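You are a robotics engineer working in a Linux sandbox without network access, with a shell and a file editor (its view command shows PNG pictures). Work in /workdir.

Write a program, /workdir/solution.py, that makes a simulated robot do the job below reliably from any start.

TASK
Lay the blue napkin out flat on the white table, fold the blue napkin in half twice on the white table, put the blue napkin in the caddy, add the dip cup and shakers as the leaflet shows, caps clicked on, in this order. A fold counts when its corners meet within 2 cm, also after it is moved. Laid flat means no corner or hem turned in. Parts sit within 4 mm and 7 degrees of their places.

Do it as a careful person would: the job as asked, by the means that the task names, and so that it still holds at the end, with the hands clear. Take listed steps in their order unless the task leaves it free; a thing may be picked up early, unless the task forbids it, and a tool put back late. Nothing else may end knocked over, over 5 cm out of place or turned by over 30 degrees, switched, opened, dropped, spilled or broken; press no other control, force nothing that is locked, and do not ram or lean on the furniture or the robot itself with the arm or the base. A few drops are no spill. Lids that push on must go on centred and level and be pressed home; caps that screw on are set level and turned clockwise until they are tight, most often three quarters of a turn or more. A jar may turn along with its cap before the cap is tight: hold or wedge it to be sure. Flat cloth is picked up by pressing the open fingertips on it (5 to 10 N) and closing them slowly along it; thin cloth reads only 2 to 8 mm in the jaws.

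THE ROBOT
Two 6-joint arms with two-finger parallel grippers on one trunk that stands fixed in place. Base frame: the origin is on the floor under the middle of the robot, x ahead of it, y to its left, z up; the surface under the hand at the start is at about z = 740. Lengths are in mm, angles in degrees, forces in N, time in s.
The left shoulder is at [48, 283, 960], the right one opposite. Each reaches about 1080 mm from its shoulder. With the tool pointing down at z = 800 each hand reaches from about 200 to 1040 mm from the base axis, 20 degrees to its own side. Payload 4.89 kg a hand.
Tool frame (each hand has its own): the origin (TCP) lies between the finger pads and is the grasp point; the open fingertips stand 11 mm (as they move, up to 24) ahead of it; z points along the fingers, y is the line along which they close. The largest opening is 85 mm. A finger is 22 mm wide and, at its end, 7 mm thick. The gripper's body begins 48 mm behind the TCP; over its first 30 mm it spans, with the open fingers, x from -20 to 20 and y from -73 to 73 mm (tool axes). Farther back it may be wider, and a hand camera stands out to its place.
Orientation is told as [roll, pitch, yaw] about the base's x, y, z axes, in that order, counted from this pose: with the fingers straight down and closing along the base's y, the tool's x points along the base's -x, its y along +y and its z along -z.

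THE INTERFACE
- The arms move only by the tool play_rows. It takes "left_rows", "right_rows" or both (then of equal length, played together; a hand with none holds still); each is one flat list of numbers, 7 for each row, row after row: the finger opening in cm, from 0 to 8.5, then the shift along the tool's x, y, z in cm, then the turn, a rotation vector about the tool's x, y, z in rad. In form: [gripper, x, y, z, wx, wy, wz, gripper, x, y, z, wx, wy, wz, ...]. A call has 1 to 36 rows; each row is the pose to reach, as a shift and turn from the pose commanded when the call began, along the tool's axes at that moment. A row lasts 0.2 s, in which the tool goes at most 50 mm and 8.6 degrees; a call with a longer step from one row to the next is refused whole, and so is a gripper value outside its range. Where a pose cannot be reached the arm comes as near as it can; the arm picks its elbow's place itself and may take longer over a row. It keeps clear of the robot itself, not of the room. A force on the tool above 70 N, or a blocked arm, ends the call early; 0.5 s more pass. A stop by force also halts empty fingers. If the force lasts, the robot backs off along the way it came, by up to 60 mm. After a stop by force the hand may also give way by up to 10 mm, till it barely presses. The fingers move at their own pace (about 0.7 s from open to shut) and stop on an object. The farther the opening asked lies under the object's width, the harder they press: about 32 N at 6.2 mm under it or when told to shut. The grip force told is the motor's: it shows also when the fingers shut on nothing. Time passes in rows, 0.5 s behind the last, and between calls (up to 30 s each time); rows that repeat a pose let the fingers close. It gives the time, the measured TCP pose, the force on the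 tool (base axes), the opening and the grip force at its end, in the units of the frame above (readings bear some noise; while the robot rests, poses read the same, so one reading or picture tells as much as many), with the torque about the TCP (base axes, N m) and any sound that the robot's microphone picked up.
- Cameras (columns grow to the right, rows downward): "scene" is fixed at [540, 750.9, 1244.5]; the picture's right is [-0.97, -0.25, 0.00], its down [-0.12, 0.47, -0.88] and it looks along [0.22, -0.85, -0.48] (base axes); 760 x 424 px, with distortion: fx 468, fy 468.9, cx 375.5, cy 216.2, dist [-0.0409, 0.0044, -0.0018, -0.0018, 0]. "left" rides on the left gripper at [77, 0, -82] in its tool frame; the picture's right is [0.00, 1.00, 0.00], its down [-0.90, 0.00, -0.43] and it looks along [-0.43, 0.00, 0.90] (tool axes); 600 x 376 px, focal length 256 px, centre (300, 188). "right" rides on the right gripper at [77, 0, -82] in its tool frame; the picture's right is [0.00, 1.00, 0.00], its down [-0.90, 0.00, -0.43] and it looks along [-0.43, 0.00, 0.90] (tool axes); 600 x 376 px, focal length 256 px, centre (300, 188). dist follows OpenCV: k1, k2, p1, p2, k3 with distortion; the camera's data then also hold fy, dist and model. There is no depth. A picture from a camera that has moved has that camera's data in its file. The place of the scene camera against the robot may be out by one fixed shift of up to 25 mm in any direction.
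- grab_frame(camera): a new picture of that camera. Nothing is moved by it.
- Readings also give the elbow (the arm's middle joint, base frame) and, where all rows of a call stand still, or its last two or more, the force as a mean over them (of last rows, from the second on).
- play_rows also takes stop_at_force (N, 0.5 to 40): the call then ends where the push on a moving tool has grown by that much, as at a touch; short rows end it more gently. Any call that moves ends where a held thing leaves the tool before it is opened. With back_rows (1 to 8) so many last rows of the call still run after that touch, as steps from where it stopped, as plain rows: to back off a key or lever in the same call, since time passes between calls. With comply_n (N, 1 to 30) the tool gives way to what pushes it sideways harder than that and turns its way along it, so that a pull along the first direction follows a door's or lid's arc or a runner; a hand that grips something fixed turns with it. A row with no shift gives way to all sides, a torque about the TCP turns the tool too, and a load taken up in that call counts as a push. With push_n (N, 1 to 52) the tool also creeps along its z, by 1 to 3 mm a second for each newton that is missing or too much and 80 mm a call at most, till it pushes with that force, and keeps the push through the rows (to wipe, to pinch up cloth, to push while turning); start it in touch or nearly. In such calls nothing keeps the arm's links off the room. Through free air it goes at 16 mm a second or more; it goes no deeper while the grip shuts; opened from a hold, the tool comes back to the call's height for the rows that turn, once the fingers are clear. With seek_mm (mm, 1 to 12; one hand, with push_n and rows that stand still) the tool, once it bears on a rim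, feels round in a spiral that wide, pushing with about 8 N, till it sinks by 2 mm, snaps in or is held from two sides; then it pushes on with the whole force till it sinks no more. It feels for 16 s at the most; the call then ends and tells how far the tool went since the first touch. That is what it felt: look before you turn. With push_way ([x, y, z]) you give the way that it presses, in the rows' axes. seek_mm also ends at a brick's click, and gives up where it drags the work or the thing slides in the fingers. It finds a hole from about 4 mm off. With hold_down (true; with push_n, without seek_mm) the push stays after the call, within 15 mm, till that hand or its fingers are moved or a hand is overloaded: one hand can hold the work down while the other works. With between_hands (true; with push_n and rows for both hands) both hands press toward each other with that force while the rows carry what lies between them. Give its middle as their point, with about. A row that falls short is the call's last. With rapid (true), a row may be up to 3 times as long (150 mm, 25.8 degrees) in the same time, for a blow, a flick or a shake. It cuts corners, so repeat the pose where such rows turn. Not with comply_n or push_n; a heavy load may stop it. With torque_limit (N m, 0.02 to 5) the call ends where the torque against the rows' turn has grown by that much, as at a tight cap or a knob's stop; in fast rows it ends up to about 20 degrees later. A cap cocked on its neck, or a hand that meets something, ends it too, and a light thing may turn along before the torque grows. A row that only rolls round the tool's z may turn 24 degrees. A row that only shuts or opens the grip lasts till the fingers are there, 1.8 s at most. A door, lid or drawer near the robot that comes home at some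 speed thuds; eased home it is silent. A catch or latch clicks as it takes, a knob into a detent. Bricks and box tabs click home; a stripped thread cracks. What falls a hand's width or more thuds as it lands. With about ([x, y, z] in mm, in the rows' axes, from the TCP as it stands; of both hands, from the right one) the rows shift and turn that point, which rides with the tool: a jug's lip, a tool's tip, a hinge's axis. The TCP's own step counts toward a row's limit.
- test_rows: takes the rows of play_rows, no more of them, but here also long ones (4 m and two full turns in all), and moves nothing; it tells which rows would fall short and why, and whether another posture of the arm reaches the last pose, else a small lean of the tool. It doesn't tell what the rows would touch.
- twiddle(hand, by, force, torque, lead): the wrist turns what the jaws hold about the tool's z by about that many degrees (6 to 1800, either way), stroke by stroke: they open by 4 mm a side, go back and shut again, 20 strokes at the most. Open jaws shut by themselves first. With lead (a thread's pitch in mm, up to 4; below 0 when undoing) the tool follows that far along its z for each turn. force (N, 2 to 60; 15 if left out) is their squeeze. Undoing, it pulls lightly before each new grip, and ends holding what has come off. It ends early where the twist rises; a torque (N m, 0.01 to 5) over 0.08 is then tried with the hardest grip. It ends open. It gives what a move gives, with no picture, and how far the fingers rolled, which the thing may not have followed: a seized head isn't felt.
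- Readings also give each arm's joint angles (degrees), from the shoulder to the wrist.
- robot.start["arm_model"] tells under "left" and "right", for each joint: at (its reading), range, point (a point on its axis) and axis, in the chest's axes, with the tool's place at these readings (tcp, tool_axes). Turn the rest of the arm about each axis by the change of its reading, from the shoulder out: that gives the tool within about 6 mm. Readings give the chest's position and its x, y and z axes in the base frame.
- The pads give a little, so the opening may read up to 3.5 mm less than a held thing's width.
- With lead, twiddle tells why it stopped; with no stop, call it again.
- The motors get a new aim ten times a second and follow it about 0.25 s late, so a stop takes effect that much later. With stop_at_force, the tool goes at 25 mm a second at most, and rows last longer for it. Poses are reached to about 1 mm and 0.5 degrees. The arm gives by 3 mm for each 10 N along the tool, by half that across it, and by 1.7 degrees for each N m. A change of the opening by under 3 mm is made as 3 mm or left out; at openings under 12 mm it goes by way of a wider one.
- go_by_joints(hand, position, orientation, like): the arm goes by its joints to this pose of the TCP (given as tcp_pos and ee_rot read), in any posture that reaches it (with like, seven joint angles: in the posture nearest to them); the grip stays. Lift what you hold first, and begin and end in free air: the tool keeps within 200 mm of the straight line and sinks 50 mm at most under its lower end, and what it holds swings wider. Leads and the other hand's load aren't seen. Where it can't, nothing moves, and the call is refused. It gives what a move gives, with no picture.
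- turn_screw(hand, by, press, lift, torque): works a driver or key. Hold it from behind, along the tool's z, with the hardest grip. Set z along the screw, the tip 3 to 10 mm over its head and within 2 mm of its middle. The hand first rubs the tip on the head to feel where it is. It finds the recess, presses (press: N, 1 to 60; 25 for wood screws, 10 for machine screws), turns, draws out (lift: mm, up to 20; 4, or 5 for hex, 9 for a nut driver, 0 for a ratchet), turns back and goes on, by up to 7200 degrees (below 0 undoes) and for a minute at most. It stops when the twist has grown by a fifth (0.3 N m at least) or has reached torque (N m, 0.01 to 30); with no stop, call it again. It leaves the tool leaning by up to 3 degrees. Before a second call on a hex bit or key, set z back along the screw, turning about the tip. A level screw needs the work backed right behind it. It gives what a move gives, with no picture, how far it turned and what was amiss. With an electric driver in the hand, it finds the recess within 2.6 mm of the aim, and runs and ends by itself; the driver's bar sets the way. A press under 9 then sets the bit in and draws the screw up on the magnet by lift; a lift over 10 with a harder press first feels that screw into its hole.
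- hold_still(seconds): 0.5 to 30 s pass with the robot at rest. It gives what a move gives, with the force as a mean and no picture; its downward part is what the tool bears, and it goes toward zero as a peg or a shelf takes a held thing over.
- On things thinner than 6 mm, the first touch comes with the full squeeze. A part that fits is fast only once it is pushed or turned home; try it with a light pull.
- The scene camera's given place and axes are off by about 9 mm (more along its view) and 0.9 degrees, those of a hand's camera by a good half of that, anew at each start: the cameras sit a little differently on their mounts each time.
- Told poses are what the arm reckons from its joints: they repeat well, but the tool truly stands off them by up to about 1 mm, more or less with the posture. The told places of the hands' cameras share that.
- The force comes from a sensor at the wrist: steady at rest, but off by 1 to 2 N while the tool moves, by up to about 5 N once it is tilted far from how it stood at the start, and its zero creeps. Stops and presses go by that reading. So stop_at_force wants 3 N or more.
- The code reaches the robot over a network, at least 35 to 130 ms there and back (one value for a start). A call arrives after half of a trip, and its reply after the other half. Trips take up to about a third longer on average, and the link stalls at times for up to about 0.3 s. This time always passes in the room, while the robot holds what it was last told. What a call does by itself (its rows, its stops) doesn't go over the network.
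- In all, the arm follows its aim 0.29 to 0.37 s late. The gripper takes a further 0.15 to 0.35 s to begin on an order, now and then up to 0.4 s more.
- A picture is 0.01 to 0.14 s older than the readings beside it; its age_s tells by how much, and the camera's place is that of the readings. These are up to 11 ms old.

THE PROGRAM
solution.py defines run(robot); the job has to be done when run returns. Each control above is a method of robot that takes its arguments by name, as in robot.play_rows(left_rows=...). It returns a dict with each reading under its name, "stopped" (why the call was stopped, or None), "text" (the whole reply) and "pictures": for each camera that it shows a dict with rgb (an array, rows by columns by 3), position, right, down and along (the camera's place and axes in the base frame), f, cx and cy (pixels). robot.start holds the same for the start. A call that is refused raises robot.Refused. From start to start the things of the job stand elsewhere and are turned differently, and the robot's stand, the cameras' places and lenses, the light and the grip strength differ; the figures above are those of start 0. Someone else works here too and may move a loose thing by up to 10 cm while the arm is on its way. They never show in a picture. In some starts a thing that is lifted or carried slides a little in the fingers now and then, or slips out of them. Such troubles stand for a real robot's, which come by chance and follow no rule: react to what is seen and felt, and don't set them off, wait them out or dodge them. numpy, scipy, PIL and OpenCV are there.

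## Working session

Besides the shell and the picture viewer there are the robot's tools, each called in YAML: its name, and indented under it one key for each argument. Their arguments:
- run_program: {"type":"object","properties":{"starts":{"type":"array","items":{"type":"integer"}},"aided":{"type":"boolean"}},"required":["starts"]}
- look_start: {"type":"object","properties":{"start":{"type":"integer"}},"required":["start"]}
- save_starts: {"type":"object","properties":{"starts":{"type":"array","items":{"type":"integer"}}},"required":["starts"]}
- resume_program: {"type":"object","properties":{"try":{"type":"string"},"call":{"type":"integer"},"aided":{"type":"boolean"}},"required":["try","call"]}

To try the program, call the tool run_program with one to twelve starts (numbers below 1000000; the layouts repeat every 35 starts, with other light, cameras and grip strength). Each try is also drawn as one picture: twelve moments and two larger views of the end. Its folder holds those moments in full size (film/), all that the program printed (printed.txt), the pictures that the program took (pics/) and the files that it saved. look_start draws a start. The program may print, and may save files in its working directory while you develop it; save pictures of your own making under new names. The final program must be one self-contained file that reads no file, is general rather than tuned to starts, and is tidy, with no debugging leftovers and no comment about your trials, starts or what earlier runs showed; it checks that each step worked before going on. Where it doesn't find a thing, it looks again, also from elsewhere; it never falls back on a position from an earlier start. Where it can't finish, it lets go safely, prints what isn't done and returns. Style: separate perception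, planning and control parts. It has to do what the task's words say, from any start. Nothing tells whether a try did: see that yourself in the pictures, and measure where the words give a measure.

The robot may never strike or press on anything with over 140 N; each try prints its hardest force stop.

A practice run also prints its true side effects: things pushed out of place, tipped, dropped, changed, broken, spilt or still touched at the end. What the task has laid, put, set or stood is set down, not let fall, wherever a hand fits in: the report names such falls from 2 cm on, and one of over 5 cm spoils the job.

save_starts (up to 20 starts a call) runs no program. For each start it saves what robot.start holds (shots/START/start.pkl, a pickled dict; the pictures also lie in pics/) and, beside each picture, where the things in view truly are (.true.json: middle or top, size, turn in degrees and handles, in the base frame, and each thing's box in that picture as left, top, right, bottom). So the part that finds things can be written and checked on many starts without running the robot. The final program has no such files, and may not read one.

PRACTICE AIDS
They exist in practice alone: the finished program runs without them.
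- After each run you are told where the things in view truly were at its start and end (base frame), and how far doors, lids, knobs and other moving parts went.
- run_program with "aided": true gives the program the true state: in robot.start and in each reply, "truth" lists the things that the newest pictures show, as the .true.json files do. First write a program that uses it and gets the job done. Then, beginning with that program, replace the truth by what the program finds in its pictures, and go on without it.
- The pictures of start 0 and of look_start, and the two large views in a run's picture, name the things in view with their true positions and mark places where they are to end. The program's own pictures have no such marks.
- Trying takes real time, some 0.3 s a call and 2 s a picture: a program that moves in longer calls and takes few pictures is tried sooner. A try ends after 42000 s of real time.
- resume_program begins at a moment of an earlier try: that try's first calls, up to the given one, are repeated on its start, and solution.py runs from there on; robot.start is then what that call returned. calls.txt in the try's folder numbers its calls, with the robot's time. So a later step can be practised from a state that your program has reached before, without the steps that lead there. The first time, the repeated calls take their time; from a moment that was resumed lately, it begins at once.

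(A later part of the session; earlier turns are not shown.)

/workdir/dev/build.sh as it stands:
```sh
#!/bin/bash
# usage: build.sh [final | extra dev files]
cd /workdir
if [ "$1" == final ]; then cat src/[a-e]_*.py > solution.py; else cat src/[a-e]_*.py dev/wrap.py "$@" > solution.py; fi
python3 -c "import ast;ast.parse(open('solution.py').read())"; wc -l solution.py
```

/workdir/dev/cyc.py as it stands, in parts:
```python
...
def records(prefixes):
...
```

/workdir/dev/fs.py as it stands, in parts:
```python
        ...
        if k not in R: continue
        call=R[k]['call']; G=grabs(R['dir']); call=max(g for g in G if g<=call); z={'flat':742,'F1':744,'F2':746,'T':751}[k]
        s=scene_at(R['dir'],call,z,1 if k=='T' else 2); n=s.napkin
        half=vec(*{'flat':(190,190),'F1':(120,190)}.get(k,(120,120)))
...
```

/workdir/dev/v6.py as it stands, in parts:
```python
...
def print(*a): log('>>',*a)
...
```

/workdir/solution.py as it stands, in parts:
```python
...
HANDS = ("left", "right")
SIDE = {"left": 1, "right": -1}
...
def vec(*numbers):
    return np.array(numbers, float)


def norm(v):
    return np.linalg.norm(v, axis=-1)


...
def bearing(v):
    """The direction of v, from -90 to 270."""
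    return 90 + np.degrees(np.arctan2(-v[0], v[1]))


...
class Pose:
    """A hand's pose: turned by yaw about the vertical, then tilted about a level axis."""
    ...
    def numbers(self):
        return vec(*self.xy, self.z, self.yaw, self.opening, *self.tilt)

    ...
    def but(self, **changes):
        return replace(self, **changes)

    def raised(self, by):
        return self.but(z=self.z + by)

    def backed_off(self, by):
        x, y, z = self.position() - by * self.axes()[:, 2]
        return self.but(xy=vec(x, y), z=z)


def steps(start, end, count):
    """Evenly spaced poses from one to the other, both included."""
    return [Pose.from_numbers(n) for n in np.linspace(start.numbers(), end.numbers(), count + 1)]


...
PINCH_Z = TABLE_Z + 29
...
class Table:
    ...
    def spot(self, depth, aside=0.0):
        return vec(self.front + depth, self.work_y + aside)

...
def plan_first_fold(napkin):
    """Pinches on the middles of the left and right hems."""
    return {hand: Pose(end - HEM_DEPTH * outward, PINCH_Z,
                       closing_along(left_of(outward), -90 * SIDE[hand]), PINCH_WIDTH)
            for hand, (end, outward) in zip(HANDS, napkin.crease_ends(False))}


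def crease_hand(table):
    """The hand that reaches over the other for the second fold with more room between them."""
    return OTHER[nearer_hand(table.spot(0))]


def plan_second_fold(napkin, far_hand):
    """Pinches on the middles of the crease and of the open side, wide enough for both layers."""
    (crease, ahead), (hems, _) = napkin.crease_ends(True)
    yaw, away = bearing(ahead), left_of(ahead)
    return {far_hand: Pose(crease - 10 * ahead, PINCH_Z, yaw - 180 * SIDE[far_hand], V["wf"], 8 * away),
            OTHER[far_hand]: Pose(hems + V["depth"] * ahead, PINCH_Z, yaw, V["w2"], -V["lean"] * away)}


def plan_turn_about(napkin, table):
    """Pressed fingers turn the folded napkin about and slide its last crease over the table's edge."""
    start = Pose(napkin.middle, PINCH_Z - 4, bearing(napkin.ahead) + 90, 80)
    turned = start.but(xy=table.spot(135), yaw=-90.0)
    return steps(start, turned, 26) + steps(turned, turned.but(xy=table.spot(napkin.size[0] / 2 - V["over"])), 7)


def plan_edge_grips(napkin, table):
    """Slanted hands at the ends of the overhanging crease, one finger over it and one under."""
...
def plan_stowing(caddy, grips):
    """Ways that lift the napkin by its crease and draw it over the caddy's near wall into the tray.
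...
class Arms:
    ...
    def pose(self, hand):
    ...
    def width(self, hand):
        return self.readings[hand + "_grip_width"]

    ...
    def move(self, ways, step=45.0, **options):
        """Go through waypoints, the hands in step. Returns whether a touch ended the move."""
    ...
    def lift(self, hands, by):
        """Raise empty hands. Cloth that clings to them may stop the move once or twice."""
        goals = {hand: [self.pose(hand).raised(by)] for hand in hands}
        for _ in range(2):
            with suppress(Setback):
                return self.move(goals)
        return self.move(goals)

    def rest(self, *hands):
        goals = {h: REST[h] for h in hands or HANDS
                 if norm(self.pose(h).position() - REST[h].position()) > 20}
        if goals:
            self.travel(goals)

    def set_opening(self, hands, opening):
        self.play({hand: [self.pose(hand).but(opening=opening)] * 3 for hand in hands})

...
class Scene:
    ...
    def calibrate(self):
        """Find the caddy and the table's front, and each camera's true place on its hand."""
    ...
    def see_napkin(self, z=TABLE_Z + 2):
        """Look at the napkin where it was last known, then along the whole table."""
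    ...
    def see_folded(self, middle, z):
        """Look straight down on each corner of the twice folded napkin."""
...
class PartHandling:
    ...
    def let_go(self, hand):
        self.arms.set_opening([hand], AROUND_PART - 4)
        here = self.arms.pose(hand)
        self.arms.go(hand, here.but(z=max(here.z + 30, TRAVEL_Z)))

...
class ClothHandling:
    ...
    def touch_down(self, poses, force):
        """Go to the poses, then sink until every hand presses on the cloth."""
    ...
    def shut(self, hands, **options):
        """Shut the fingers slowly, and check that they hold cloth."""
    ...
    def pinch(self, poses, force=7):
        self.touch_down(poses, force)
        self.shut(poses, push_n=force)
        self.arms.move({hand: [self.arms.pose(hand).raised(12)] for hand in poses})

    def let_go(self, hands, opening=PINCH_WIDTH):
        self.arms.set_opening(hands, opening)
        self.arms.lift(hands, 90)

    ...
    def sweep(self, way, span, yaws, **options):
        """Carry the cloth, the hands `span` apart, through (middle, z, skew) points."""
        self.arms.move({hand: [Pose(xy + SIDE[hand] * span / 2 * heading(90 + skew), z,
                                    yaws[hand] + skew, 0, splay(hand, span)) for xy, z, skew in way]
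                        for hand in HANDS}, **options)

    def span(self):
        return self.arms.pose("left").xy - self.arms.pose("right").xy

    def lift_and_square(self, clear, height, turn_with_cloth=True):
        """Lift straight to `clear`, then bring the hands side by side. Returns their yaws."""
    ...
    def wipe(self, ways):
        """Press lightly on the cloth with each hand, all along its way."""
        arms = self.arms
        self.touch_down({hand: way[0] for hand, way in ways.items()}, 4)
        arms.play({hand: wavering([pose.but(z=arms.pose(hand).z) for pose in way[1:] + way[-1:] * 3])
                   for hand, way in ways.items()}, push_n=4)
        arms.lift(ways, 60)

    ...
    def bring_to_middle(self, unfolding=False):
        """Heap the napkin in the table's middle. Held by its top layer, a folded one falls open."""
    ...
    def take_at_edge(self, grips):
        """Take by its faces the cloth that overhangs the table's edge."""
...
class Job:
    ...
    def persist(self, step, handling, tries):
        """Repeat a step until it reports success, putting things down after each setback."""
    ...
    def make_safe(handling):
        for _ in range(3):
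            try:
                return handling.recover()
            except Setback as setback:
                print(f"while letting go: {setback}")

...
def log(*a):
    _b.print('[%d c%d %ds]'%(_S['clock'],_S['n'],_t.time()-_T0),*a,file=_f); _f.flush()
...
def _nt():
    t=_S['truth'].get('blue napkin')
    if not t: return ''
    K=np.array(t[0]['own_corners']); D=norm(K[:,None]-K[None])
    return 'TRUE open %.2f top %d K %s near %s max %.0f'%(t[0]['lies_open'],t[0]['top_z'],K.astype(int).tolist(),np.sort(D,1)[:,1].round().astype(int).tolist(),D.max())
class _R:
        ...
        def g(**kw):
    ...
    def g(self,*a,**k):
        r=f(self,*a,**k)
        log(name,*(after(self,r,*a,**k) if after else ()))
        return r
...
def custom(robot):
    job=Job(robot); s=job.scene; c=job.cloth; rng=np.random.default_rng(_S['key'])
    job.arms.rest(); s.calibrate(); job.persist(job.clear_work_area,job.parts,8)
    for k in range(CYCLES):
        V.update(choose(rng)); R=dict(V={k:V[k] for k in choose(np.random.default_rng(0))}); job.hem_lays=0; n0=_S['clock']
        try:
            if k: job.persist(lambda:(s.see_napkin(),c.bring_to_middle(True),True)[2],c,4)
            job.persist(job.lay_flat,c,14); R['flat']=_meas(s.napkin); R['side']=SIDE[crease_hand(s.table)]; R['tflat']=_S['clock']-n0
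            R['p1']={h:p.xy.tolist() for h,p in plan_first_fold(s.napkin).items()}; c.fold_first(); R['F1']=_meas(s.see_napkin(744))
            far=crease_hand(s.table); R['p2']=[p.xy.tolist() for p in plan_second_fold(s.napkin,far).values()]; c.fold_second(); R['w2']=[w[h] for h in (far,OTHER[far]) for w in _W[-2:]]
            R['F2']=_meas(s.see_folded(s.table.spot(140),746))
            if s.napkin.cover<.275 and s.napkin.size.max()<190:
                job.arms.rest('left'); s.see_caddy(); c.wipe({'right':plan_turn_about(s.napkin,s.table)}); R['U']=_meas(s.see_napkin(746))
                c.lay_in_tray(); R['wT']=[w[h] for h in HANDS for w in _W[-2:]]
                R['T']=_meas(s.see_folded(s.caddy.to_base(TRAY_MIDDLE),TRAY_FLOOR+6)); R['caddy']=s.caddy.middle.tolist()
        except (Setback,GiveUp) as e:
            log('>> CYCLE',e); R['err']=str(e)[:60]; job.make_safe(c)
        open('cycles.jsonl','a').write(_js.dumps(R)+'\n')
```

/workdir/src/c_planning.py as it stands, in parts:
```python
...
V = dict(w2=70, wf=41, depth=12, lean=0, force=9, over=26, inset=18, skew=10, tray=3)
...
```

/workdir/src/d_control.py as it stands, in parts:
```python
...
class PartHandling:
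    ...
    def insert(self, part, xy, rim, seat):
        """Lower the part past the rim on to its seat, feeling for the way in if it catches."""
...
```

View /workdir/dev/a.jpg

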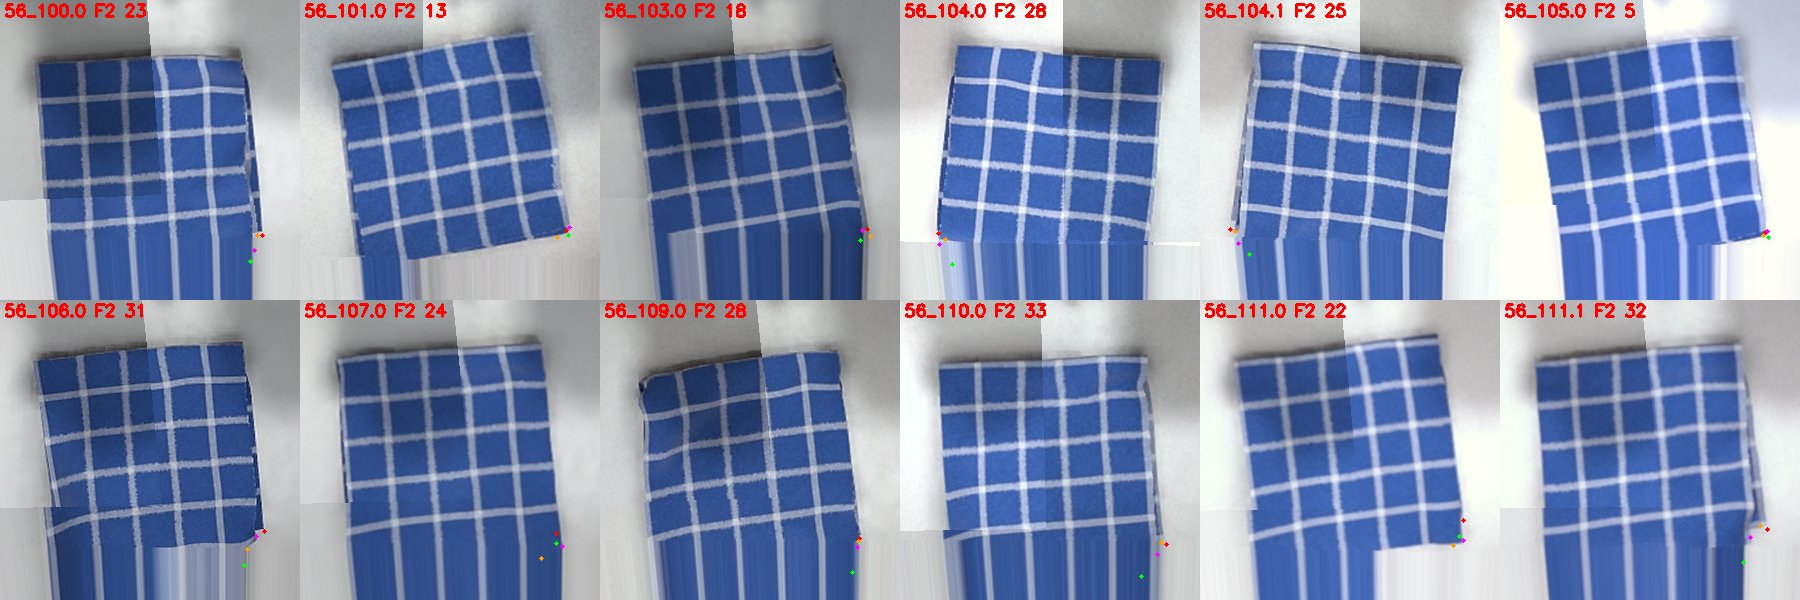

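```bash
cd /workdir && sed -i "s/1 if k=='T' else 2)/4 if k in('T','F2') else 2)/; s/'F2':746,/'F2':746,'U':746,/" dev/fs.py && python3 dev/fs.py 056 F2 100.0 101.0 103.0 104.0 104.1 105.0 106.0 107.0 109.0 110.0 111.0 111.1
```

```text
(no output)
```

View /workdir/dev/a.jpg

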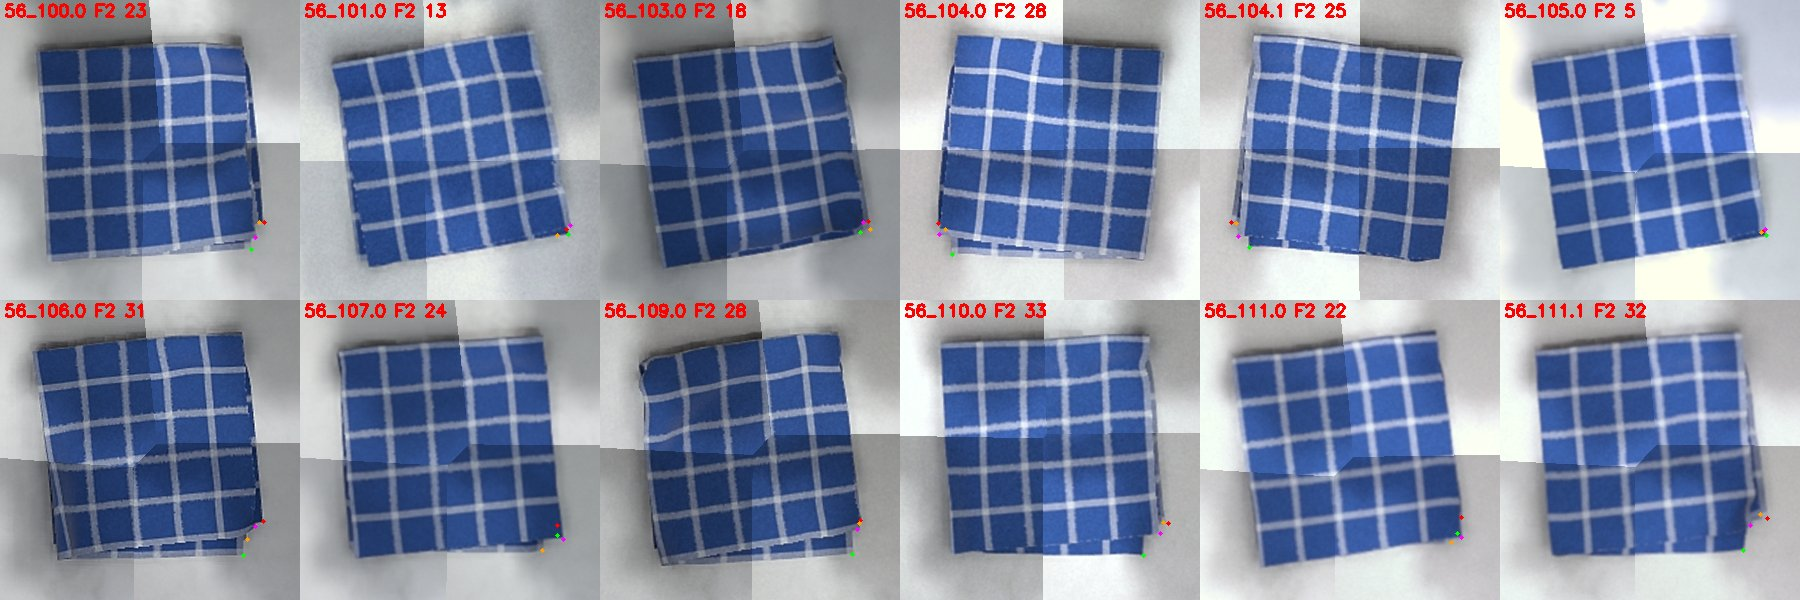

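```bash
cd /workdir && cat > dev/rel.py <<'E'
import sys; sys.path.insert(0,'dev')
from cyc import *
rows=[]
for R in records(sys.argv[1:]):
    if 'F2' not in R or R['gF2']>70: continue
    q=R['qF2']; f=np.array(R['f1']); V=R['V']
    if V.get('tilt2',0): continue
    # offset of the near pinch from the middles of the top and the bottom layer
    K=np.array(R['F1']['K'])[R['order']][:,:2]; a=np.array(R['F1']['ahead']); l=np.array([-a[1],a[0]])*R['side']
    p=np.array(R['p2'][1]); top=(K[0]+K[3])/2; bot=(K[1]+K[2])/2
    rows.append((V.get('w2',70),f[:,1].mean(),R['name'],V['depth'],V.get('lean',6),(p-top)@l,(p-bot)@l,(p-top)@a,(p-bot)@a,q[0,0],q[1,0]-q[2,0],q[0,1],q[1,1]-q[2,1],R['gF2']))
print('w  lat  name depth lean | pinch-top pinch-bot (lat) | (depth) | outer inner x | y | gap')
for r in sorted(rows): print('%d %5.1f %-8s %2d %d | %5.1f %5.1f | %3.0f %3.0f | %4.0f %4.0f | %4.0f %4.0f | %2.0f'%r)
E
python3 dev/rel.py 050 056
```

```text
w  lat  name depth lean | pinch-top pinch-bot (lat) | (depth) | outer inner x | y | gap
60 -10.6 50_130.1 14 6 |   7.2  -3.4 |  12   9 |    5    5 |    9   -1 | 26
60  -2.4 50_131.0 14 6 |   4.0   1.6 |  14  11 |    6   33 |    2   23 | 49
60  -1.2 50_128.1  9 6 |   0.2  -1.0 |   8   3 |   12   12 |    4    4 | 25
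60  -0.6 50_132.0  9 6 |   1.3   0.7 |  10   8 |   11    9 |    5    7 | 31
60   1.6 50_129.2  9 6 |  -0.6   1.0 |   3  -3 |   10   -7 |    1   -7 | 22
60   1.7 50_123.1 14 6 |   0.5   2.3 |   7   3 |   20  -14 |   -0  -13 | 35
60   4.0 50_126.1  9 6 |  -0.9   3.1 |   4   1 |   11   -5 |    4   -3 | 20
60   4.9 50_127.0  9 6 |  -3.1   1.8 |   6   4 |   11  -20 |    1  -16 | 38
70 -15.6 56_108.1 20 6 |  12.2  -3.4 |  12  15 |  -19    2 |  -11  -15 | 27
70 -10.2 56_109.0 12 0 |   3.5  -6.7 |   5   8 |    7   25 |    2    5 | 28
70  -8.7 56_111.1 20 0 |   4.9  -3.8 |  17  10 |    6   29 |   14   13 | 32
70  -8.2 56_104.0 20 0 |  -0.1  -8.4 |  18  12 |    9   20 |    1    5 | 28
70  -6.8 56_104.1 12 0 |   3.8  -2.9 |  12   4 |   11   19 |    6   11 | 25
70  -6.2 56_100.0 12 0 |  -0.1  -6.3 |  10   6 |   12   21 |    7    6 | 23
70  -6.0 56_109.1 20 0 |  -1.3  -7.3 |   7  15 |    5   14 |  -20    6 | 24
70  -4.9 56_110.0 12 0 |   4.3  -0.6 |   9   3 |    8   27 |    7   16 | 33
70  -4.7 56_108.0 20 0 |   1.8  -2.9 |  17  12 |    2    9 |   -0   -7 | 11
70  -4.4 56_106.0 20 6 |   2.0  -2.4 |  17  14 |    4   13 |    6    3 | 31
70  -4.2 56_105.0 20 0 |   3.2  -0.9 |  20  18 |   -1    2 |   -1   -4 |  5
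70  -3.1 56_101.0 20 6 |   3.0  -0.0 |  19  14 |   -3   -1 |   -3   -9 | 13
70  -3.0 56_110.1 20 0 |   2.0  -1.0 |  16  13 |   10    2 |   -0   -5 | 11
70  -1.2 56_104.2 20 6 |  -2.0  -3.2 |  22  17 |    9   45 |    1   44 | 64
70  -0.2 56_102.0 20 0 |  -2.2  -2.4 |  18  13 |    9   38 |   -4   28 | 49
70   0.7 56_103.0 20 6 |   4.1   4.9 |  15  17 |    1    3 |    4    8 | 18
70   2.9 56_107.0 12 0 |  -0.5   2.4 |  11   9 |   11  -12 |   -5  -12 | 24
70   5.2 56_111.0 20 0 |  -1.4   3.8 |  15   9 |   16   -7 |   -0   -5 | 22
70   5.3 56_110.2 12 0 |  -2.3   3.0 |  12   8 |   11  -20 |   -5  -24 | 40
70   9.2 56_102.2 20 0 |  -0.9   8.2 |  12   0 |   12  -27 |   -4    1 | 30
70  16.9 56_102.1 20 6 |  -8.9   7.9 |   6  14 |   41  -15 |   20   -8 | 46
72 -11.6 50_122.1  9 6 |   6.5  -5.0 |  10   3 |   -7    8 |    4    2 | 18
72  -7.5 50_127.1  9 6 |   5.1  -2.4 |  10   3 |   -2    2 |   -8  -10 | 16
72  -6.3 50_133.2 14 6 |   3.7  -2.5 |  11  12 |   -8    9 |    1   -5 | 15
72  -3.9 50_130.0 14 6 |  -0.3  -4.2 |  13   9 |   -3    3 |   -2   -7 | 10
72  -3.1 50_124.1 14 6 |  -0.4  -3.5 |  12   6 |   15   35 |   14   20 | 46
72  -2.7 50_123.0  9 6 |   0.2  -2.5 |   9   4 |    0    2 |   -0   -4 |  8
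72   3.9 50_122.0 14 6 |  -1.9   2.0 |  10   8 |    5  -16 |   -5  -16 | 23
72   4.0 50_132.2 14 6 |  -2.7   1.4 |  13  13 |   10    1 |    1   -6 | 18
```

```bash
cd /workdir && python3 dev/cyc.py 050 | grep -E "^\S+ +72 " | cut -c1-170 | awk '$5==0'; grep -n -A16 "def fold(" dev/src_050/d_control.py; grep -n -A12 "def plan_second_fold" dev/src_050/c_planning.py; grep -n -A6 "def fold_second" dev/src_050/d_control.py; grep -n "V = " dev/src_050/c_planning.py; diff <(sed -n '/def fold(/,/def take/p' runs/050_start130/solution.py) <(sed -n '/def fold(/,/def take/p' dev/src_050/d_control.py) | head
```

```text
50_122.0 72 72 14 0 32 25 9 t610 F1< 5>(  0,  4)(  3,  4) 169x338 |F2<23>(  5, -5)(-12,-16)(  4, -0) 170x172 |T<34>(-19,  3)(-31,  5)(-28, 12) 169x167 2.5 2.5 10.8 3.2 / 
50_122.1 72 40 9 0 32 0 9 t166 F1<19>(  2,-10)( 12,-13) 162x339 |F2<18>( -7,  4)( -8, -2)(-16, -4) 167x165 4.0 4.0 2.8 3.2 / stopped in row 10 (right hand): the held thin
50_123.0 72 40 9 0 32 0 9 t150 F1<15>(  1,  4)(  9,-10) 167x337 |F2< 8>(  0, -0)( -5, -5)( -7, -1) 167x165 |T<20>(  3,-12)( -4,  4)( -7,  2) 171x164 3.7 3.7 8.1 3.2 / 2.8
50_124.1 72 40 14 0 32 0 9 t686 F1<13>(  3, -0)(  8, -6) 167x339 |F2<46>( 15, 14)( 13,  7)(-22,-13) 179x177 |T<26>( 11,-17)(  3,-12)(-10, -2) 174x174 3.6 3.2 6.8 2.8 / 8.
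50_127.1 72 40 9 0 32 25 9 t590 F1<12>(  3, -8)(  9, -7) 165x337 |F2<16>( -2, -8)( -6,-15)( -8, -5) 168x169 |T<10>(  3, -7)(  1, -3)(  1, -5) 167x165 2.1 2.1 7.6 3.2 / 3.
50_130.0 72 40 14 0 32 0 9 t221 F1< 9>(  5, -1)(  2, -7) 166x339 |F2<10>( -3, -2)( -3, -7)( -6, -0) 167x167 |T<29>(  7, -0)(  6,  6)(  4, 15) 169x166 3.6 3.6 8.8 3.1 / 2.
50_130.2 72 72 9 0 32 0 9 / 12 tries were not enough for the napkin folded in the caddy
50_132.2 72 72 14 0 32 0 9 t911 F1<10>(  3,  9)( -3, -1) 166x338 |F2<18>( 10,  1)( -1, -1)( -2,  5) 165x168 |T<17>( -8, 10)(-12,  8)( -4, -3) 167x171 6.9 5.6 6.9 3.2 / 5.
50_133.2 72 72 14 0 32 0 9 t559 F1< 9>(  1, -4)( -3, -9) 168x336 |F2<15>( -8,  1)( -6, -2)(-15,  3) 166x167 |T<82> 6.7 2.5 2.8 3.1 / 3.1 3.9 
530:    def fold(self, depth, skew=0, lean=0, release=32):
531-        """Lift the napkin by a crease's ends, so that it hangs doubled, and draw it on to the table."""
532-        yaws = self.lift_and_square(945, 945)
533-        way = [(-44, 945, 0), (-54, 850, 0), (-4, 810, 0), (76, 795, 0), (depth - 40, 780, 0.8), (depth, 772, 1)]
534-        self.sweep([(self.scene.table.spot(x), z, share * skew, share * lean) for x, z, share in way],
535-                   norm(self.span()) + 1, yaws, step=35)
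536-        self.let_go(HANDS, release)
537-
538-    def fold_first(self):
539-        self.pinch(plan_first_fold(self.scene.napkin))
540-        self.fold(235, 10 * SIDE[crease_hand(self.scene.table)])
541-
542-    def fold_second(self):
543-        self.pinch(plan_second_fold(self.scene.napkin, crease_hand(self.scene.table)), V["force"])
544-        self.fold(200, 0, V["tilt2"], V["release"])
545-
546-    def take_by_crease(self):
305:def plan_second_fold(napkin, far_hand):
306-    """Pinches on the middles of the crease and of the open side, wide enough for both layers."""
307-    (crease, ahead), (hems, _) = napkin.crease_ends(True)
308-    yaw, lean = bearing(ahead), 6 * left_of(ahead)
309-    return {far_hand: Pose(crease - 10 * ahead, PINCH_Z, yaw - 180 * SIDE[far_hand], V["wf"], lean),
310-            OTHER[far_hand]: Pose(hems + V["depth"] * ahead, PINCH_Z, yaw, V["w2"], -lean)}
311-
312-
313-def plan_turn_about(napkin, table):
314-    """Pressed fingers turn the folded napkin about and slide its last crease over the table's edge."""
315-    start = Pose(napkin.middle, PINCH_Z - 4, bearing(napkin.ahead) + 90, 80)
316-    turned = start.but(xy=table.spot(135), yaw=-90.0)
317-    return start, turned, turned.but(xy=table.spot(napkin.size[0] / 2 - OVERHANG))
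542:    def fold_second(self):
543-        self.pinch(plan_second_fold(self.scene.napkin, crease_hand(self.scene.table)), V["force"])
544-        self.fold(200, 0, V["tilt2"], V["release"])
545-
546-    def take_by_crease(self):
547-        """Slide the folded napkin's last crease over the table's edge and take it by its faces."""
548-        arms, table = self.arms, self.scene.table
24:V = dict(w2=72, wf=72, depth=9, tilt2=0, release=32, tiltT=0, force=9)
```

```bash
cd /workdir && for d in runs/056_*; do echo -n "$(tail -1 $d/log.txt | cut -d']' -f1)] $(stat -c %y $d/log.txt | cut -c12-16) "; done; echo; cat > dev/v7.py <<'E'
import json as _js, pickle as _pk
CYCLES=2
def print(*a): log('>>',*a)
def custom(robot):
    job=Job(robot); s=job.scene; c=job.cloth; arms=job.arms; rng=np.random.default_rng(_S['key']); p=lambda *o:o[rng.integers(len(o))]
    def L(tag,grab=True,**k):
        if grab: arms.robot.grab_frame(camera='scene')
        t=_S['truth']['blue napkin'][0]
        R=dict(cyc=cyc,tag=tag,call=_S['n'],K=t['own_corners'],top=t['top_z'],w=[arms.width(h) for h in HANDS],P=[arms.pose(h).numbers().round(1).tolist() for h in HANDS],side=SIDE[crease_hand(s.table)],**k)
        if not grab: n=s.napkin; R.update(size=n.size.round(1).tolist(),mid=n.middle.round(1).tolist(),ahead=n.ahead.tolist(),cover=n.cover)
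        open('stages.jsonl','a').write(_js.dumps(R)+'\n')
    def sw(way,span,yaws,skew=0): c.sweep([(s.table.spot(x),z,sh*skew) for x,z,sh in way],span,yaws,step=35)
    arms.rest(); s.calibrate(); job.persist(job.clear_work_area,job.parts,8); side=SIDE[crease_hand(s.table)]
    for cyc in range(CYCLES):
        job.hem_lays=0
        try:
            if cyc: job.persist(lambda:(s.see_napkin(),c.bring_to_middle(True),True)[2],c,4)
            job.persist(job.lay_flat,c,12); L('flat',False)
            c.pinch(plan_first_fold(s.napkin)); L('p1'); yaws=c.lift_and_square(945,945); span=norm(c.span())+1
            for skew in (10,0):
                sw([(-44,945,0)],span,yaws); arms.robot.hold_still(seconds=1); L('h1')
                sw([(-54,850,0),(-4,810,0),(76,795,0),(195,780,.8),(235,772,1)],span,yaws,skew*side); L('l1',skew=skew)
                if skew: sw([(200,850,.5),(120,945,0)],span,yaws,skew*side)
            c.let_go(HANDS,32); n=s.see_napkin(744); L('F1',False)
            a=Pose(n.middle,PINCH_Z-4,bearing(n.ahead),80); c.wipe({'right':steps(a,a.but(yaw=10*side),5)}); n=s.see_napkin(744); L('F1t',False)
            V.update(w2=p(72,78),depth=14,lean=6,force=p(7,15))
            P=plan_second_fold(n,crease_hand(s.table)); c.touch_down(P,V['force']); L('d2',V=dict(V)); c.shut(P,push_n=V['force']); L('p2')
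            arms.move({h:[arms.pose(h).raised(12),arms.pose(h).but(z=945)] for h in P},step=40); L('u2')
            yaws=c.lift_and_square(945,945); span=norm(c.span())+1; sw([(-44,945,0)],span,yaws); arms.robot.hold_still(seconds=1); L('h2')
            sw([(-54,850,0),(-4,810,0),(76,795,0),(160,780,0),(200,772,0)],span,yaws); L('l2')
            c.let_go(HANDS,32); n=s.see_folded(s.table.spot(140),746); L('F2',False)
            for rep in range(2):
                if not (n.cover<.27 and n.size.max()<186): break
                V.update(over=p(24,32),inset=p(16,24)); dz=p(0,-5); slant=p(0,25)
                c.wipe({'right':plan_turn_about(n,s.table)}); n=s.see_napkin(746); L('U',False,V=dict(V,dz=dz,slant=slant))
                G={h:g.but(xy=g.xy+(dz*.6,0),z=g.z+dz) for h,g in plan_edge_grips(n,s.table).items()}; c.take_at_edge(G); L('p3')
                W=plan_stowing(s.caddy,G); arms.move({h:w[:3] for h,w in W.items()},step=30)
                def go(way): arms.move({h:[W[h][2].but(xy=vec(s.table.front+x,W[h][2].xy[1]),z=z,tilt=(-6*SIDE[h],sl)) for x,z,sl in way] for h in HANDS},step=30)
                go([(-44,953,0)]); arms.robot.hold_still(seconds=1); L('h3')
                go([(-54,863,0),(25,821,0),(116,803,0),(182,785,slant/2),(215+slant/3,774-slant/6,slant)]); L('l3')
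                arms.set_opening(HANDS,26); arms.move({h:[arms.pose(h).backed_off(35)] for h in HANDS}); arms.lift(HANDS,60); n=s.see_folded(s.table.spot(140),746); L('T',False)
        except (Setback,GiveUp) as e:
            log('>> CYCLE',e); job.make_safe(c)
E
dev/build.sh dev/v7.py; python3 -c "
import pyflakes.api,sys; pyflakes.api.checkPath('solution.py')" 2>&1 | head
```

```text
[1420 c607 5513s] 01:09 [594 c276 1410s] 00:01 [2046 c862 4679s] 00:55 [1705 c718 4937s] 00:59 [2028 c885 4447s] 00:51 [944 c411 2720s] 00:22 [1432 c619 5053s] 01:01 [891 c396 2734s] 00:23 [862 c385 2086s] 00:12 [1059 c437 2744s] 00:23 [1256 c536 3204s] 00:30 [1148 c514 2806s] 00:24 
1883 solution.py
Traceback (most recent call last):
  File "<string>", line 2, in <module>
    import pyflakes.api,sys; pyflakes.api.checkPath('solution.py')
    ^^^^^^^^^^^^^^^^^^^^^^^
ModuleNotFoundError: No module named 'pyflakes'
```

run_program:
  starts: [112,113,114,115,116,117,118,119,120,121,122,123]
  aided: true

```text
start 112: the program ran to its end; ended at 1553 s after 700 calls; force stops 0; side effects: none; picture: runs/057_start112/film.png
truly, at the start (base frame, mm): blue napkin middle [855.0, 162.0, 758.0], its own corners [[762.0, 220.0, 741.0], [758.0, 122.0, 744.0], [927.0, 119.0, 744.0], [933.0, 250.0, 741.0]], 22% lying open; white table top [820.0, -105.0, 740.0], turned 0.0 degrees; caddy top [657.0, -415.0, 745.0], turned -90.0 degrees; salt shaker middle [744.0, 384.0, 775.0], turned -15.0 degrees; pepper shaker middle [643.0, 82.0, 775.0], turned -155.0 degrees; dip cup middle [581.0, 405.0, 762.0], turned -1.0 degrees; shaker cap middle [618.0, -35.0, 748.0], turned -106.0 degrees; shaker cap middle [759.0, 447.0, 748.0], turned 0.0 degrees; caddy middle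 [689.0, -415.0, 754.0], turned -90.0 degrees
truly, at the end (base frame, mm): blue napkin middle [659.0, -57.0, 744.0], its own corners [[573.0, -133.0, 746.0], [602.0, -144.0, 743.0], [582.0, -136.0, 743.0], [572.0, -131.0, 741.0]], 27% lying open; white table top [820.0, -105.0, 740.0], turned 0.0 degrees; caddy top [657.0, -415.0, 745.0], turned -90.0 degrees; salt shaker middle [744.0, 384.0, 775.0], turned -15.0 degrees; pepper shaker middle [645.0, 267.0, 775.0], turned -156.0 degrees; dip cup middle [581.0, 405.0, 762.0], turned -1.0 degrees; shaker cap middle [549.0, 267.0, 748.0], turned -106.0 degrees; shaker cap middle [759.0, 447.0, 748.0], turned 0.0 degrees; caddy leaflet middle [1003.0, -124.0, 873.0], turned -93.0 degrees

start 113: the program ran to its end; ended at 1213 s after 532 calls; force stops 0; side effects: none; picture: runs/057_start113/film.png
truly, at the start (base frame, mm): blue napkin middle [843.0, 373.0, 758.0], its own corners [[734.0, 383.0, 740.0], [791.0, 288.0, 741.0], [943.0, 345.0, 741.0], [868.0, 487.0, 741.0]], 23% lying open; white table top [820.0, 45.0, 740.0], turned 0.0 degrees; caddy top [657.0, -265.0, 745.0], turned -90.0 degrees; salt shaker middle [687.0, 131.0, 775.0], turned -47.0 degrees; pepper shaker middle [648.0, 309.0, 775.0], turned 49.0 degrees; dip cup middle [665.0, 394.0, 762.0], turned -34.0 degrees; shaker cap middle [691.0, 495.0, 748.0], turned 19.0 degrees; shaker cap middle [534.0, 457.0, 748.0], turned -68.0 degrees; caddy middle [689.0, -265.0, 754.0], turned -90.0 degrees
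truly, at the end (base frame, mm): blue napkin middle [629.0, 76.0, 746.0], its own corners [[509.0, 83.0, 745.0], [576.0, 183.0, 741.0], [564.0, 176.0, 743.0], [510.0, 70.0, 741.0]], 30% lying open; white table top [820.0, 45.0, 740.0], turned 0.0 degrees; caddy top [657.0, -265.0, 745.0], turned -90.0 degrees; salt shaker middle [780.0, 538.0, 775.0], turned -47.0 degrees; pepper shaker middle [598.0, 538.0, 775.0], turned 48.0 degrees; dip cup middle [665.0, 394.0, 762.0], turned -34.0 degrees; shaker cap middle [691.0, 495.0, 748.0], turned 19.0 degrees; caddy leaflet middle [1001.0, -45.0, 873.0], turned -87.0 degrees; caddy middle [689.0, -265.0, 754.0], turned -90.0 degrees

start 114: the program ran to its end; ended at 1423 s after 638 calls; force stops 0; side effects: none; picture: runs/057_start114/film.png
truly, at the start (base frame, mm): blue napkin middle [872.0, 252.0, 757.0], its own corners [[769.0, 263.0, 741.0], [804.0, 175.0, 751.0], [955.0, 195.0, 741.0], [871.0, 359.0, 741.0]], 24% lying open; white table top [820.0, -55.0, 740.0], turned 0.0 degrees; caddy top [657.0, -365.0, 745.0], turned -90.0 degrees; salt shaker middle [578.0, 218.0, 775.0], turned 131.0 degrees; pepper shaker middle [590.0, 370.0, 775.0], turned -38.0 degrees; dip cup middle [658.0, 217.0, 762.0], turned 77.0 degrees; shaker cap middle [680.0, 24.0, 748.0], turned 15.0 degrees; shaker cap middle [698.0, 353.0, 748.0], turned 104.0 degrees; caddy middle [689.0, -365.0, 754.0], turned -90.0 degrees
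truly, at the end (base frame, mm): blue napkin middle [625.0, 9.0, 746.0], its own corners [[505.0, 2.0, 742.0], [582.0, -102.0, 751.0], [565.0, -91.0, 741.0], [505.0, 36.0, 741.0]], 31% lying open; white table top [820.0, -55.0, 740.0], turned 0.0 degrees; caddy top [657.0, -365.0, 745.0], turned -90.0 degrees; salt shaker middle [656.0, 449.0, 775.0], turned 131.0 degrees; pepper shaker middle [590.0, 370.0, 775.0], turned -38.0 degrees; dip cup middle [799.0, 365.0, 762.0], turned 77.0 degrees; shaker cap middle [751.0, 448.0, 748.0], turned 15.0 degrees; shaker cap middle [698.0, 353.0, 748.0], turned 104.0 degrees; caddy leaflet middle [953.0, -204.0, 873.0], turned -92.0 degrees

start 115: the program ran to its end; ended at 1631 s after 689 calls; force stops 0; side effects: none; picture: runs/057_start115/film.png
truly, at the start (base frame, mm): blue napkin middle [797.0, 195.0, 756.0], its own corners [[691.0, 247.0, 741.0], [696.0, 144.0, 741.0], [863.0, 151.0, 741.0], [845.0, 300.0, 741.0]], 23% lying open; white table top [820.0, -55.0, 740.0], turned 0.0 degrees; caddy top [657.0, -365.0, 745.0], turned -90.0 degrees; salt shaker middle [709.0, 419.0, 775.0], turned -170.0 degrees; pepper shaker middle [616.0, 208.0, 775.0], turned -40.0 degrees; dip cup middle [658.0, 280.0, 762.0], turned -16.0 degrees; shaker cap middle [629.0, 452.0, 748.0], turned 171.0 degrees; shaker cap middle [557.0, 324.0, 748.0], turned 167.0 degrees; caddy middle [689.0, -365.0, 754.0], turned -90.0 degrees
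truly, at the end (base frame, mm): blue napkin middle [663.0, -11.0, 743.0], its own corners [[569.0, -74.0, 742.0], [584.0, -85.0, 744.0], [581.0, -89.0, 751.0], [568.0, -71.0, 742.0]], 26% lying open; white table top [820.0, -55.0, 740.0], turned 0.0 degrees; caddy top [657.0, -365.0, 745.0], turned -90.0 degrees; salt shaker middle [709.0, 419.0, 775.0], turned -170.0 degrees; pepper shaker middle [751.0, 329.0, 775.0], turned -36.0 degrees; dip cup middle [656.0, 316.0, 762.0], turned -16.0 degrees; shaker cap middle [629.0, 452.0, 748.0], turned 171.0 degrees; shaker cap middle [557.0, 324.0, 748.0], turned 167.0 degrees; caddy leaflet middle [1006.0, -158.0, 873.0], turned -89.0 degrees

start 116: the program ran to its end; ended at 1599 s after 710 calls; force stops 0; side effects: none; picture: runs/057_start116/film.png
truly, at the start (base frame, mm): blue napkin middle [859.0, 220.0, 756.0], its own corners [[752.0, 279.0, 741.0], [776.0, 166.0, 741.0], [929.0, 152.0, 741.0], [915.0, 324.0, 742.0]], 25% lying open; white table top [820.0, -55.0, 740.0], turned 0.0 degrees; caddy top [657.0, -365.0, 745.0], turned -90.0 degrees; salt shaker middle [714.0, 103.0, 775.0], turned 162.0 degrees; pepper shaker middle [724.0, 339.0, 775.0], turned -174.0 degrees; dip cup middle [580.0, 348.0, 762.0], turned -99.0 degrees; shaker cap middle [634.0, 436.0, 748.0], turned 76.0 degrees; shaker cap middle [664.0, 228.0, 748.0], turned 31.0 degrees; caddy middle [689.0, -365.0, 754.0], turned -90.0 degrees
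truly, at the end (base frame, mm): blue napkin middle [664.0, -11.0, 745.0], its own corners [[591.0, 72.0, 744.0], [581.0, 46.0, 743.0], [605.0, 92.0, 741.0], [569.0, 52.0, 750.0]], 27% lying open; white table top [820.0, -55.0, 740.0], turned 0.0 degrees; caddy top [657.0, -365.0, 745.0], turned -90.0 degrees; salt shaker middle [764.0, 438.0, 775.0], turned 162.0 degrees; pepper shaker middle [724.0, 339.0, 775.0], turned -174.0 degrees; dip cup middle [580.0, 348.0, 762.0], turned -99.0 degrees; shaker cap middle [634.0, 436.0, 748.0], turned 76.0 degrees; shaker cap middle [824.0, 353.0, 748.0], turned 31.0 degrees; caddy leaflet middle [979.0, -119.0, 873.0], turned -93.0 degrees

start 117: the program ran to its end; ended at 1645 s after 735 calls; force stops 0; side effects: none; picture: runs/057_start117/film.png
truly, at the start (base frame, mm): blue napkin middle [830.0, 210.0, 758.0], its own corners [[736.0, 257.0, 741.0], [730.0, 156.0, 755.0], [926.0, 158.0, 741.0], [888.0, 310.0, 741.0]], 26% lying open; white table top [820.0, -55.0, 740.0], turned 0.0 degrees; caddy top [657.0, -365.0, 745.0], turned -90.0 degrees; salt shaker middle [794.0, 356.0, 775.0], turned 93.0 degrees; pepper shaker middle [671.0, 239.0, 775.0], turned -53.0 degrees; dip cup middle [621.0, 85.0, 762.0], turned -42.0 degrees; shaker cap middle [596.0, 250.0, 748.0], turned -22.0 degrees; shaker cap middle [568.0, 457.0, 748.0], turned 17.0 degrees; caddy middle [689.0, -365.0, 754.0], turned -90.0 degrees
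truly, at the end (base frame, mm): blue napkin middle [639.0, -18.0, 744.0], its own corners [[583.0, -116.0, 744.0], [537.0, -74.0, 741.0], [571.0, -104.0, 741.0], [595.0, -114.0, 749.0]], 28% lying open; white table top [820.0, -55.0, 740.0], turned 0.0 degrees; caddy top [657.0, -365.0, 745.0], turned -90.0 degrees; salt shaker middle [794.0, 356.0, 775.0], turned 93.0 degrees; pepper shaker middle [694.0, 342.0, 775.0], turned -54.0 degrees; dip cup middle [670.0, 450.0, 762.0], turned -45.0 degrees; shaker cap middle [597.0, 318.0, 748.0], turned -22.0 degrees; shaker cap middle [568.0, 457.0, 748.0], turned 17.0 degrees; caddy leaflet middle [1012.0, -189.0, 873.0], turned -90.0 degrees

start 118: the program ran to its end; ended at 1081 s after 460 calls; force stops 0; side effects: none; picture: runs/057_start118/film.png
truly, at the start (base frame, mm): blue napkin middle [885.0, 180.0, 757.0], its own corners [[794.0, 221.0, 741.0], [781.0, 131.0, 741.0], [1001.0, 177.0, 741.0], [981.0, 273.0, 741.0]], 24% lying open; white table top [820.0, -105.0, 740.0], turned 0.0 degrees; caddy top [657.0, -415.0, 745.0], turned -90.0 degrees; salt shaker middle [721.0, 399.0, 775.0], turned -64.0 degrees; pepper shaker middle [915.0, 354.0, 775.0], turned -24.0 degrees; dip cup middle [777.0, 311.0, 762.0], turned -147.0 degrees; shaker cap middle [558.0, 268.0, 748.0], turned 41.0 degrees; shaker cap middle [604.0, 119.0, 748.0], turned -138.0 degrees; caddy middle [689.0, -415.0, 754.0], turned -90.0 degrees; caddy leaflet middle [1005.0, -179.0, 873.0], turned -94.0 degrees
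truly, at the end (base frame, mm): blue napkin middle [657.0, -83.0, 746.0], its own corners [[541.0, -73.0, 741.0], [550.0, -63.0, 741.0], [575.0, -1.0, 751.0], [589.0, 4.0, 741.0]], 27% lying open; white table top [820.0, -105.0, 740.0], turned 0.0 degrees; caddy top [657.0, -415.0, 745.0], turned -90.0 degrees; salt shaker middle [721.0, 399.0, 775.0], turned -64.0 degrees; pepper shaker middle [915.0, 354.0, 775.0], turned -24.0 degrees; dip cup middle [777.0, 311.0, 762.0], turned -147.0 degrees; shaker cap middle [558.0, 268.0, 748.0], turned 41.0 degrees; shaker cap middle [656.0, 268.0, 748.0], turned -139.0 degrees; caddy leaflet middle [1005.0, -179.0, 873.0], turned -94.0 degrees

start 119: the program ran to its end; ended at 1977 s after 887 calls; force stops 0; side effects: none; picture: runs/057_start119/film.png
truly, at the start (base frame, mm): blue napkin middle [822.0, 139.0, 758.0], its own corners [[711.0, 189.0, 741.0], [755.0, 73.0, 748.0], [874.0, 129.0, 774.0], [871.0, 250.0, 741.0]], 22% lying open; white table top [820.0, -155.0, 740.0], turned 0.0 degrees; caddy top [657.0, -465.0, 745.0], turned -90.0 degrees; salt shaker middle [651.0, 403.0, 775.0], turned 18.0 degrees; pepper shaker middle [728.0, 224.0, 775.0], turned -52.0 degrees; dip cup middle [671.0, 292.0, 762.0], turned 97.0 degrees; shaker cap middle [589.0, 347.0, 748.0], turned -96.0 degrees; shaker cap middle [697.0, 22.0, 748.0], turned -30.0 degrees; caddy middle [689.0, -465.0, 754.0], turned -90.0 degrees; caddy leaflet middle [971.0, -208.0, 873.0], turned -88.0 degrees
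truly, at the end (base frame, mm): blue napkin middle [653.0, -106.0, 744.0], its own corners [[581.0, -190.0, 746.0], [564.0, -174.0, 745.0], [575.0, -187.0, 745.0], [579.0, -187.0, 745.0]], 26% lying open; white table top [820.0, -155.0, 740.0], turned 0.0 degrees; caddy top [657.0, -465.0, 745.0], turned -90.0 degrees; salt shaker middle [651.0, 403.0, 775.0], turned 18.0 degrees; pepper shaker middle [728.0, 224.0, 775.0], turned -52.0 degrees; dip cup middle [671.0, 292.0, 762.0], turned 97.0 degrees; shaker cap middle [589.0, 347.0, 748.0], turned -96.0 degrees; shaker cap middle [611.0, 219.0, 748.0], turned -30.0 degrees; caddy leaflet middle [971.0, -208.0, 873.0], turned -88.0 degrees

start 120: the program ran to its end; ended at 903 s after 440 calls; force stops 0; side effects: none; picture: runs/057_start120/film.png
truly, at the start (base frame, mm): blue napkin middle [830.0, 260.0, 758.0], its own corners [[736.0, 307.0, 741.0], [730.0, 206.0, 755.0], [926.0, 208.0, 741.0], [888.0, 360.0, 741.0]], 26% lying open; white table top [820.0, -5.0, 740.0], turned 0.0 degrees; caddy top [657.0, -315.0, 745.0], turned -90.0 degrees; salt shaker middle [729.0, 132.0, 775.0], turned 12.0 degrees; pepper shaker middle [610.0, 223.0, 775.0], turned -84.0 degrees; dip cup middle [633.0, 431.0, 762.0], turned 11.0 degrees; shaker cap middle [911.0, 399.0, 748.0], turned -161.0 degrees; shaker cap middle [640.0, 321.0, 748.0], turned -174.0 degrees; caddy middle [689.0, -315.0, 754.0], turned -90.0 degrees; caddy leaflet middle [1039.0, -66.0, 873.0], turned -89.0 degrees
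truly, at the end (base frame, mm): blue napkin middle [640.0, 50.0, 744.0], its own corners [[532.0, 92.0, 748.0], [580.0, 135.0, 741.0], [587.0, 150.0, 750.0], [584.0, 150.0, 741.0]], 29% lying open; white table top [820.0, -5.0, 740.0], turned 0.0 degrees; caddy top [657.0, -315.0, 745.0], turned -90.0 degrees; salt shaker middle [827.0, 439.0, 775.0], turned 10.0 degrees; pepper shaker middle [730.0, 403.0, 775.0], turned -83.0 degrees; dip cup middle [633.0, 431.0, 762.0], turned 11.0 degrees; shaker cap middle [911.0, 399.0, 748.0], turned -161.0 degrees; shaker cap middle [549.0, 368.0, 748.0], turned -175.0 degrees; caddy leaflet middle [1039.0, -66.0, 873.0], turned -89.0 degrees

start 121: the program ran to its end; ended at 1277 s after 561 calls; force stops 0; side effects: none; picture: runs/057_start121/film.png
truly, at the start (base frame, mm): blue napkin middle [798.0, 276.0, 760.0], its own corners [[702.0, 318.0, 741.0], [736.0, 210.0, 742.0], [832.0, 316.0, 781.0], [831.0, 375.0, 741.0]], 21% lying open; white table top [820.0, -5.0, 740.0], turned 0.0 degrees; caddy top [657.0, -315.0, 745.0], turned -90.0 degrees; salt shaker middle [629.0, 223.0, 775.0], turned -9.0 degrees; pepper shaker middle [655.0, 430.0, 775.0], turned -70.0 degrees; dip cup middle [880.0, 410.0, 762.0], turned 117.0 degrees; shaker cap middle [656.0, 329.0, 748.0], turned 29.0 degrees; shaker cap middle [727.0, 389.0, 748.0], turned 155.0 degrees; caddy middle [689.0, -315.0, 754.0], turned -90.0 degrees; caddy leaflet middle [955.0, -138.0, 873.0], turned -91.0 degrees
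truly, at the end (base frame, mm): blue napkin middle [648.0, 48.0, 746.0], its own corners [[576.0, -43.0, 741.0], [547.0, 4.0, 741.0], [535.0, 22.0, 741.0], [576.0, -34.0, 741.0]], 28% lying open; white table top [820.0, -5.0, 740.0], turned 0.0 degrees; caddy top [657.0, -315.0, 745.0], turned -90.0 degrees; salt shaker middle [581.0, 486.0, 759.0], turned -107.0 degrees; pepper shaker middle [655.0, 430.0, 775.0], turned -70.0 degrees; dip cup middle [880.0, 410.0, 762.0], turned 117.0 degrees; shaker cap middle [562.0, 366.0, 748.0], turned 29.0 degrees; shaker cap middle [727.0, 389.0, 748.0], turned 155.0 degrees; caddy leaflet middle [957.0, -138.0, 873.0], turned -91.0 degrees

start 122: the program ran to its end; ended at 1499 s after 692 calls; force stops 0; side effects: none; picture: runs/057_start122/film.png
truly, at the start (base frame, mm): blue napkin middle [830.0, 210.0, 758.0], its own corners [[736.0, 257.0, 741.0], [730.0, 156.0, 755.0], [926.0, 158.0, 741.0], [888.0, 310.0, 741.0]], 26% lying open; white table top [820.0, -55.0, 740.0], turned 0.0 degrees; caddy top [657.0, -365.0, 745.0], turned -90.0 degrees; salt shaker middle [702.0, 105.0, 775.0], turned -59.0 degrees; pepper shaker middle [569.0, 255.0, 775.0], turned -56.0 degrees; dip cup middle [636.0, 37.0, 762.0], turned -87.0 degrees; shaker cap middle [623.0, 392.0, 748.0], turned 96.0 degrees; shaker cap middle [689.0, 332.0, 748.0], turned -161.0 degrees; caddy middle [689.0, -365.0, 754.0], turned -90.0 degrees; caddy leaflet middle [1035.0, -177.0, 873.0], turned -88.0 degrees
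truly, at the end (base frame, mm): blue napkin middle [664.0, -6.0, 743.0], its own corners [[595.0, -88.0, 741.0], [604.0, -101.0, 741.0], [570.0, -79.0, 741.0], [599.0, -87.0, 742.0]], 28% lying open; white table top [820.0, -55.0, 740.0], turned 0.0 degrees; salt shaker middle [790.0, 353.0, 775.0], turned -59.0 degrees; pepper shaker middle [628.0, 330.0, 775.0], turned -56.0 degrees; dip cup middle [715.0, 425.0, 762.0], turned -87.0 degrees; shaker cap middle [623.0, 392.0, 748.0], turned 96.0 degrees; shaker cap middle [689.0, 332.0, 748.0], turned -161.0 degrees; caddy leaflet middle [1035.0, -177.0, 873.0], turned -88.0 degrees

start 123: the program ran to its end; ended at 1172 s after 531 calls; force stops 0; side effects: none; picture: runs/057_start123/film.png
truly, at the start (base frame, mm): blue napkin middle [830.0, 210.0, 758.0], its own corners [[736.0, 257.0, 741.0], [730.0, 156.0, 755.0], [926.0, 158.0, 741.0], [888.0, 310.0, 741.0]], 26% lying open; white table top [820.0, -55.0, 740.0], turned 0.0 degrees; caddy top [657.0, -365.0, 745.0], turned -90.0 degrees; salt shaker middle [596.0, 304.0, 775.0], turned -73.0 degrees; pepper shaker middle [801.0, 415.0, 775.0], turned -66.0 degrees; dip cup middle [635.0, 212.0, 762.0], turned 173.0 degrees; shaker cap middle [754.0, 309.0, 748.0], turned 83.0 degrees; shaker cap middle [677.0, 330.0, 748.0], turned 11.0 degrees; caddy middle [689.0, -365.0, 754.0], turned -90.0 degrees; caddy leaflet middle [1001.0, -205.0, 873.0], turned -84.0 degrees
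truly, at the end (base frame, mm): blue napkin middle [657.0, -11.0, 743.0], its own corners [[578.0, -93.0, 746.0], [587.0, -90.0, 761.0], [588.0, -93.0, 743.0], [585.0, -88.0, 743.0]], 25% lying open; white table top [820.0, -55.0, 740.0], turned 0.0 degrees; caddy top [657.0, -365.0, 745.0], turned -90.0 degrees; salt shaker middle [596.0, 304.0, 775.0], turned -73.0 degrees; pepper shaker middle [801.0, 415.0, 775.0], turned -66.0 degrees; dip cup middle [584.0, 400.0, 762.0], turned 179.0 degrees; shaker cap middle [754.0, 309.0, 748.0], turned 83.0 degrees; shaker cap middle [686.0, 344.0, 748.0], turned 0.0 degrees; caddy leaflet middle [1001.0, -205.0, 873.0], turned -84.0 degrees
```

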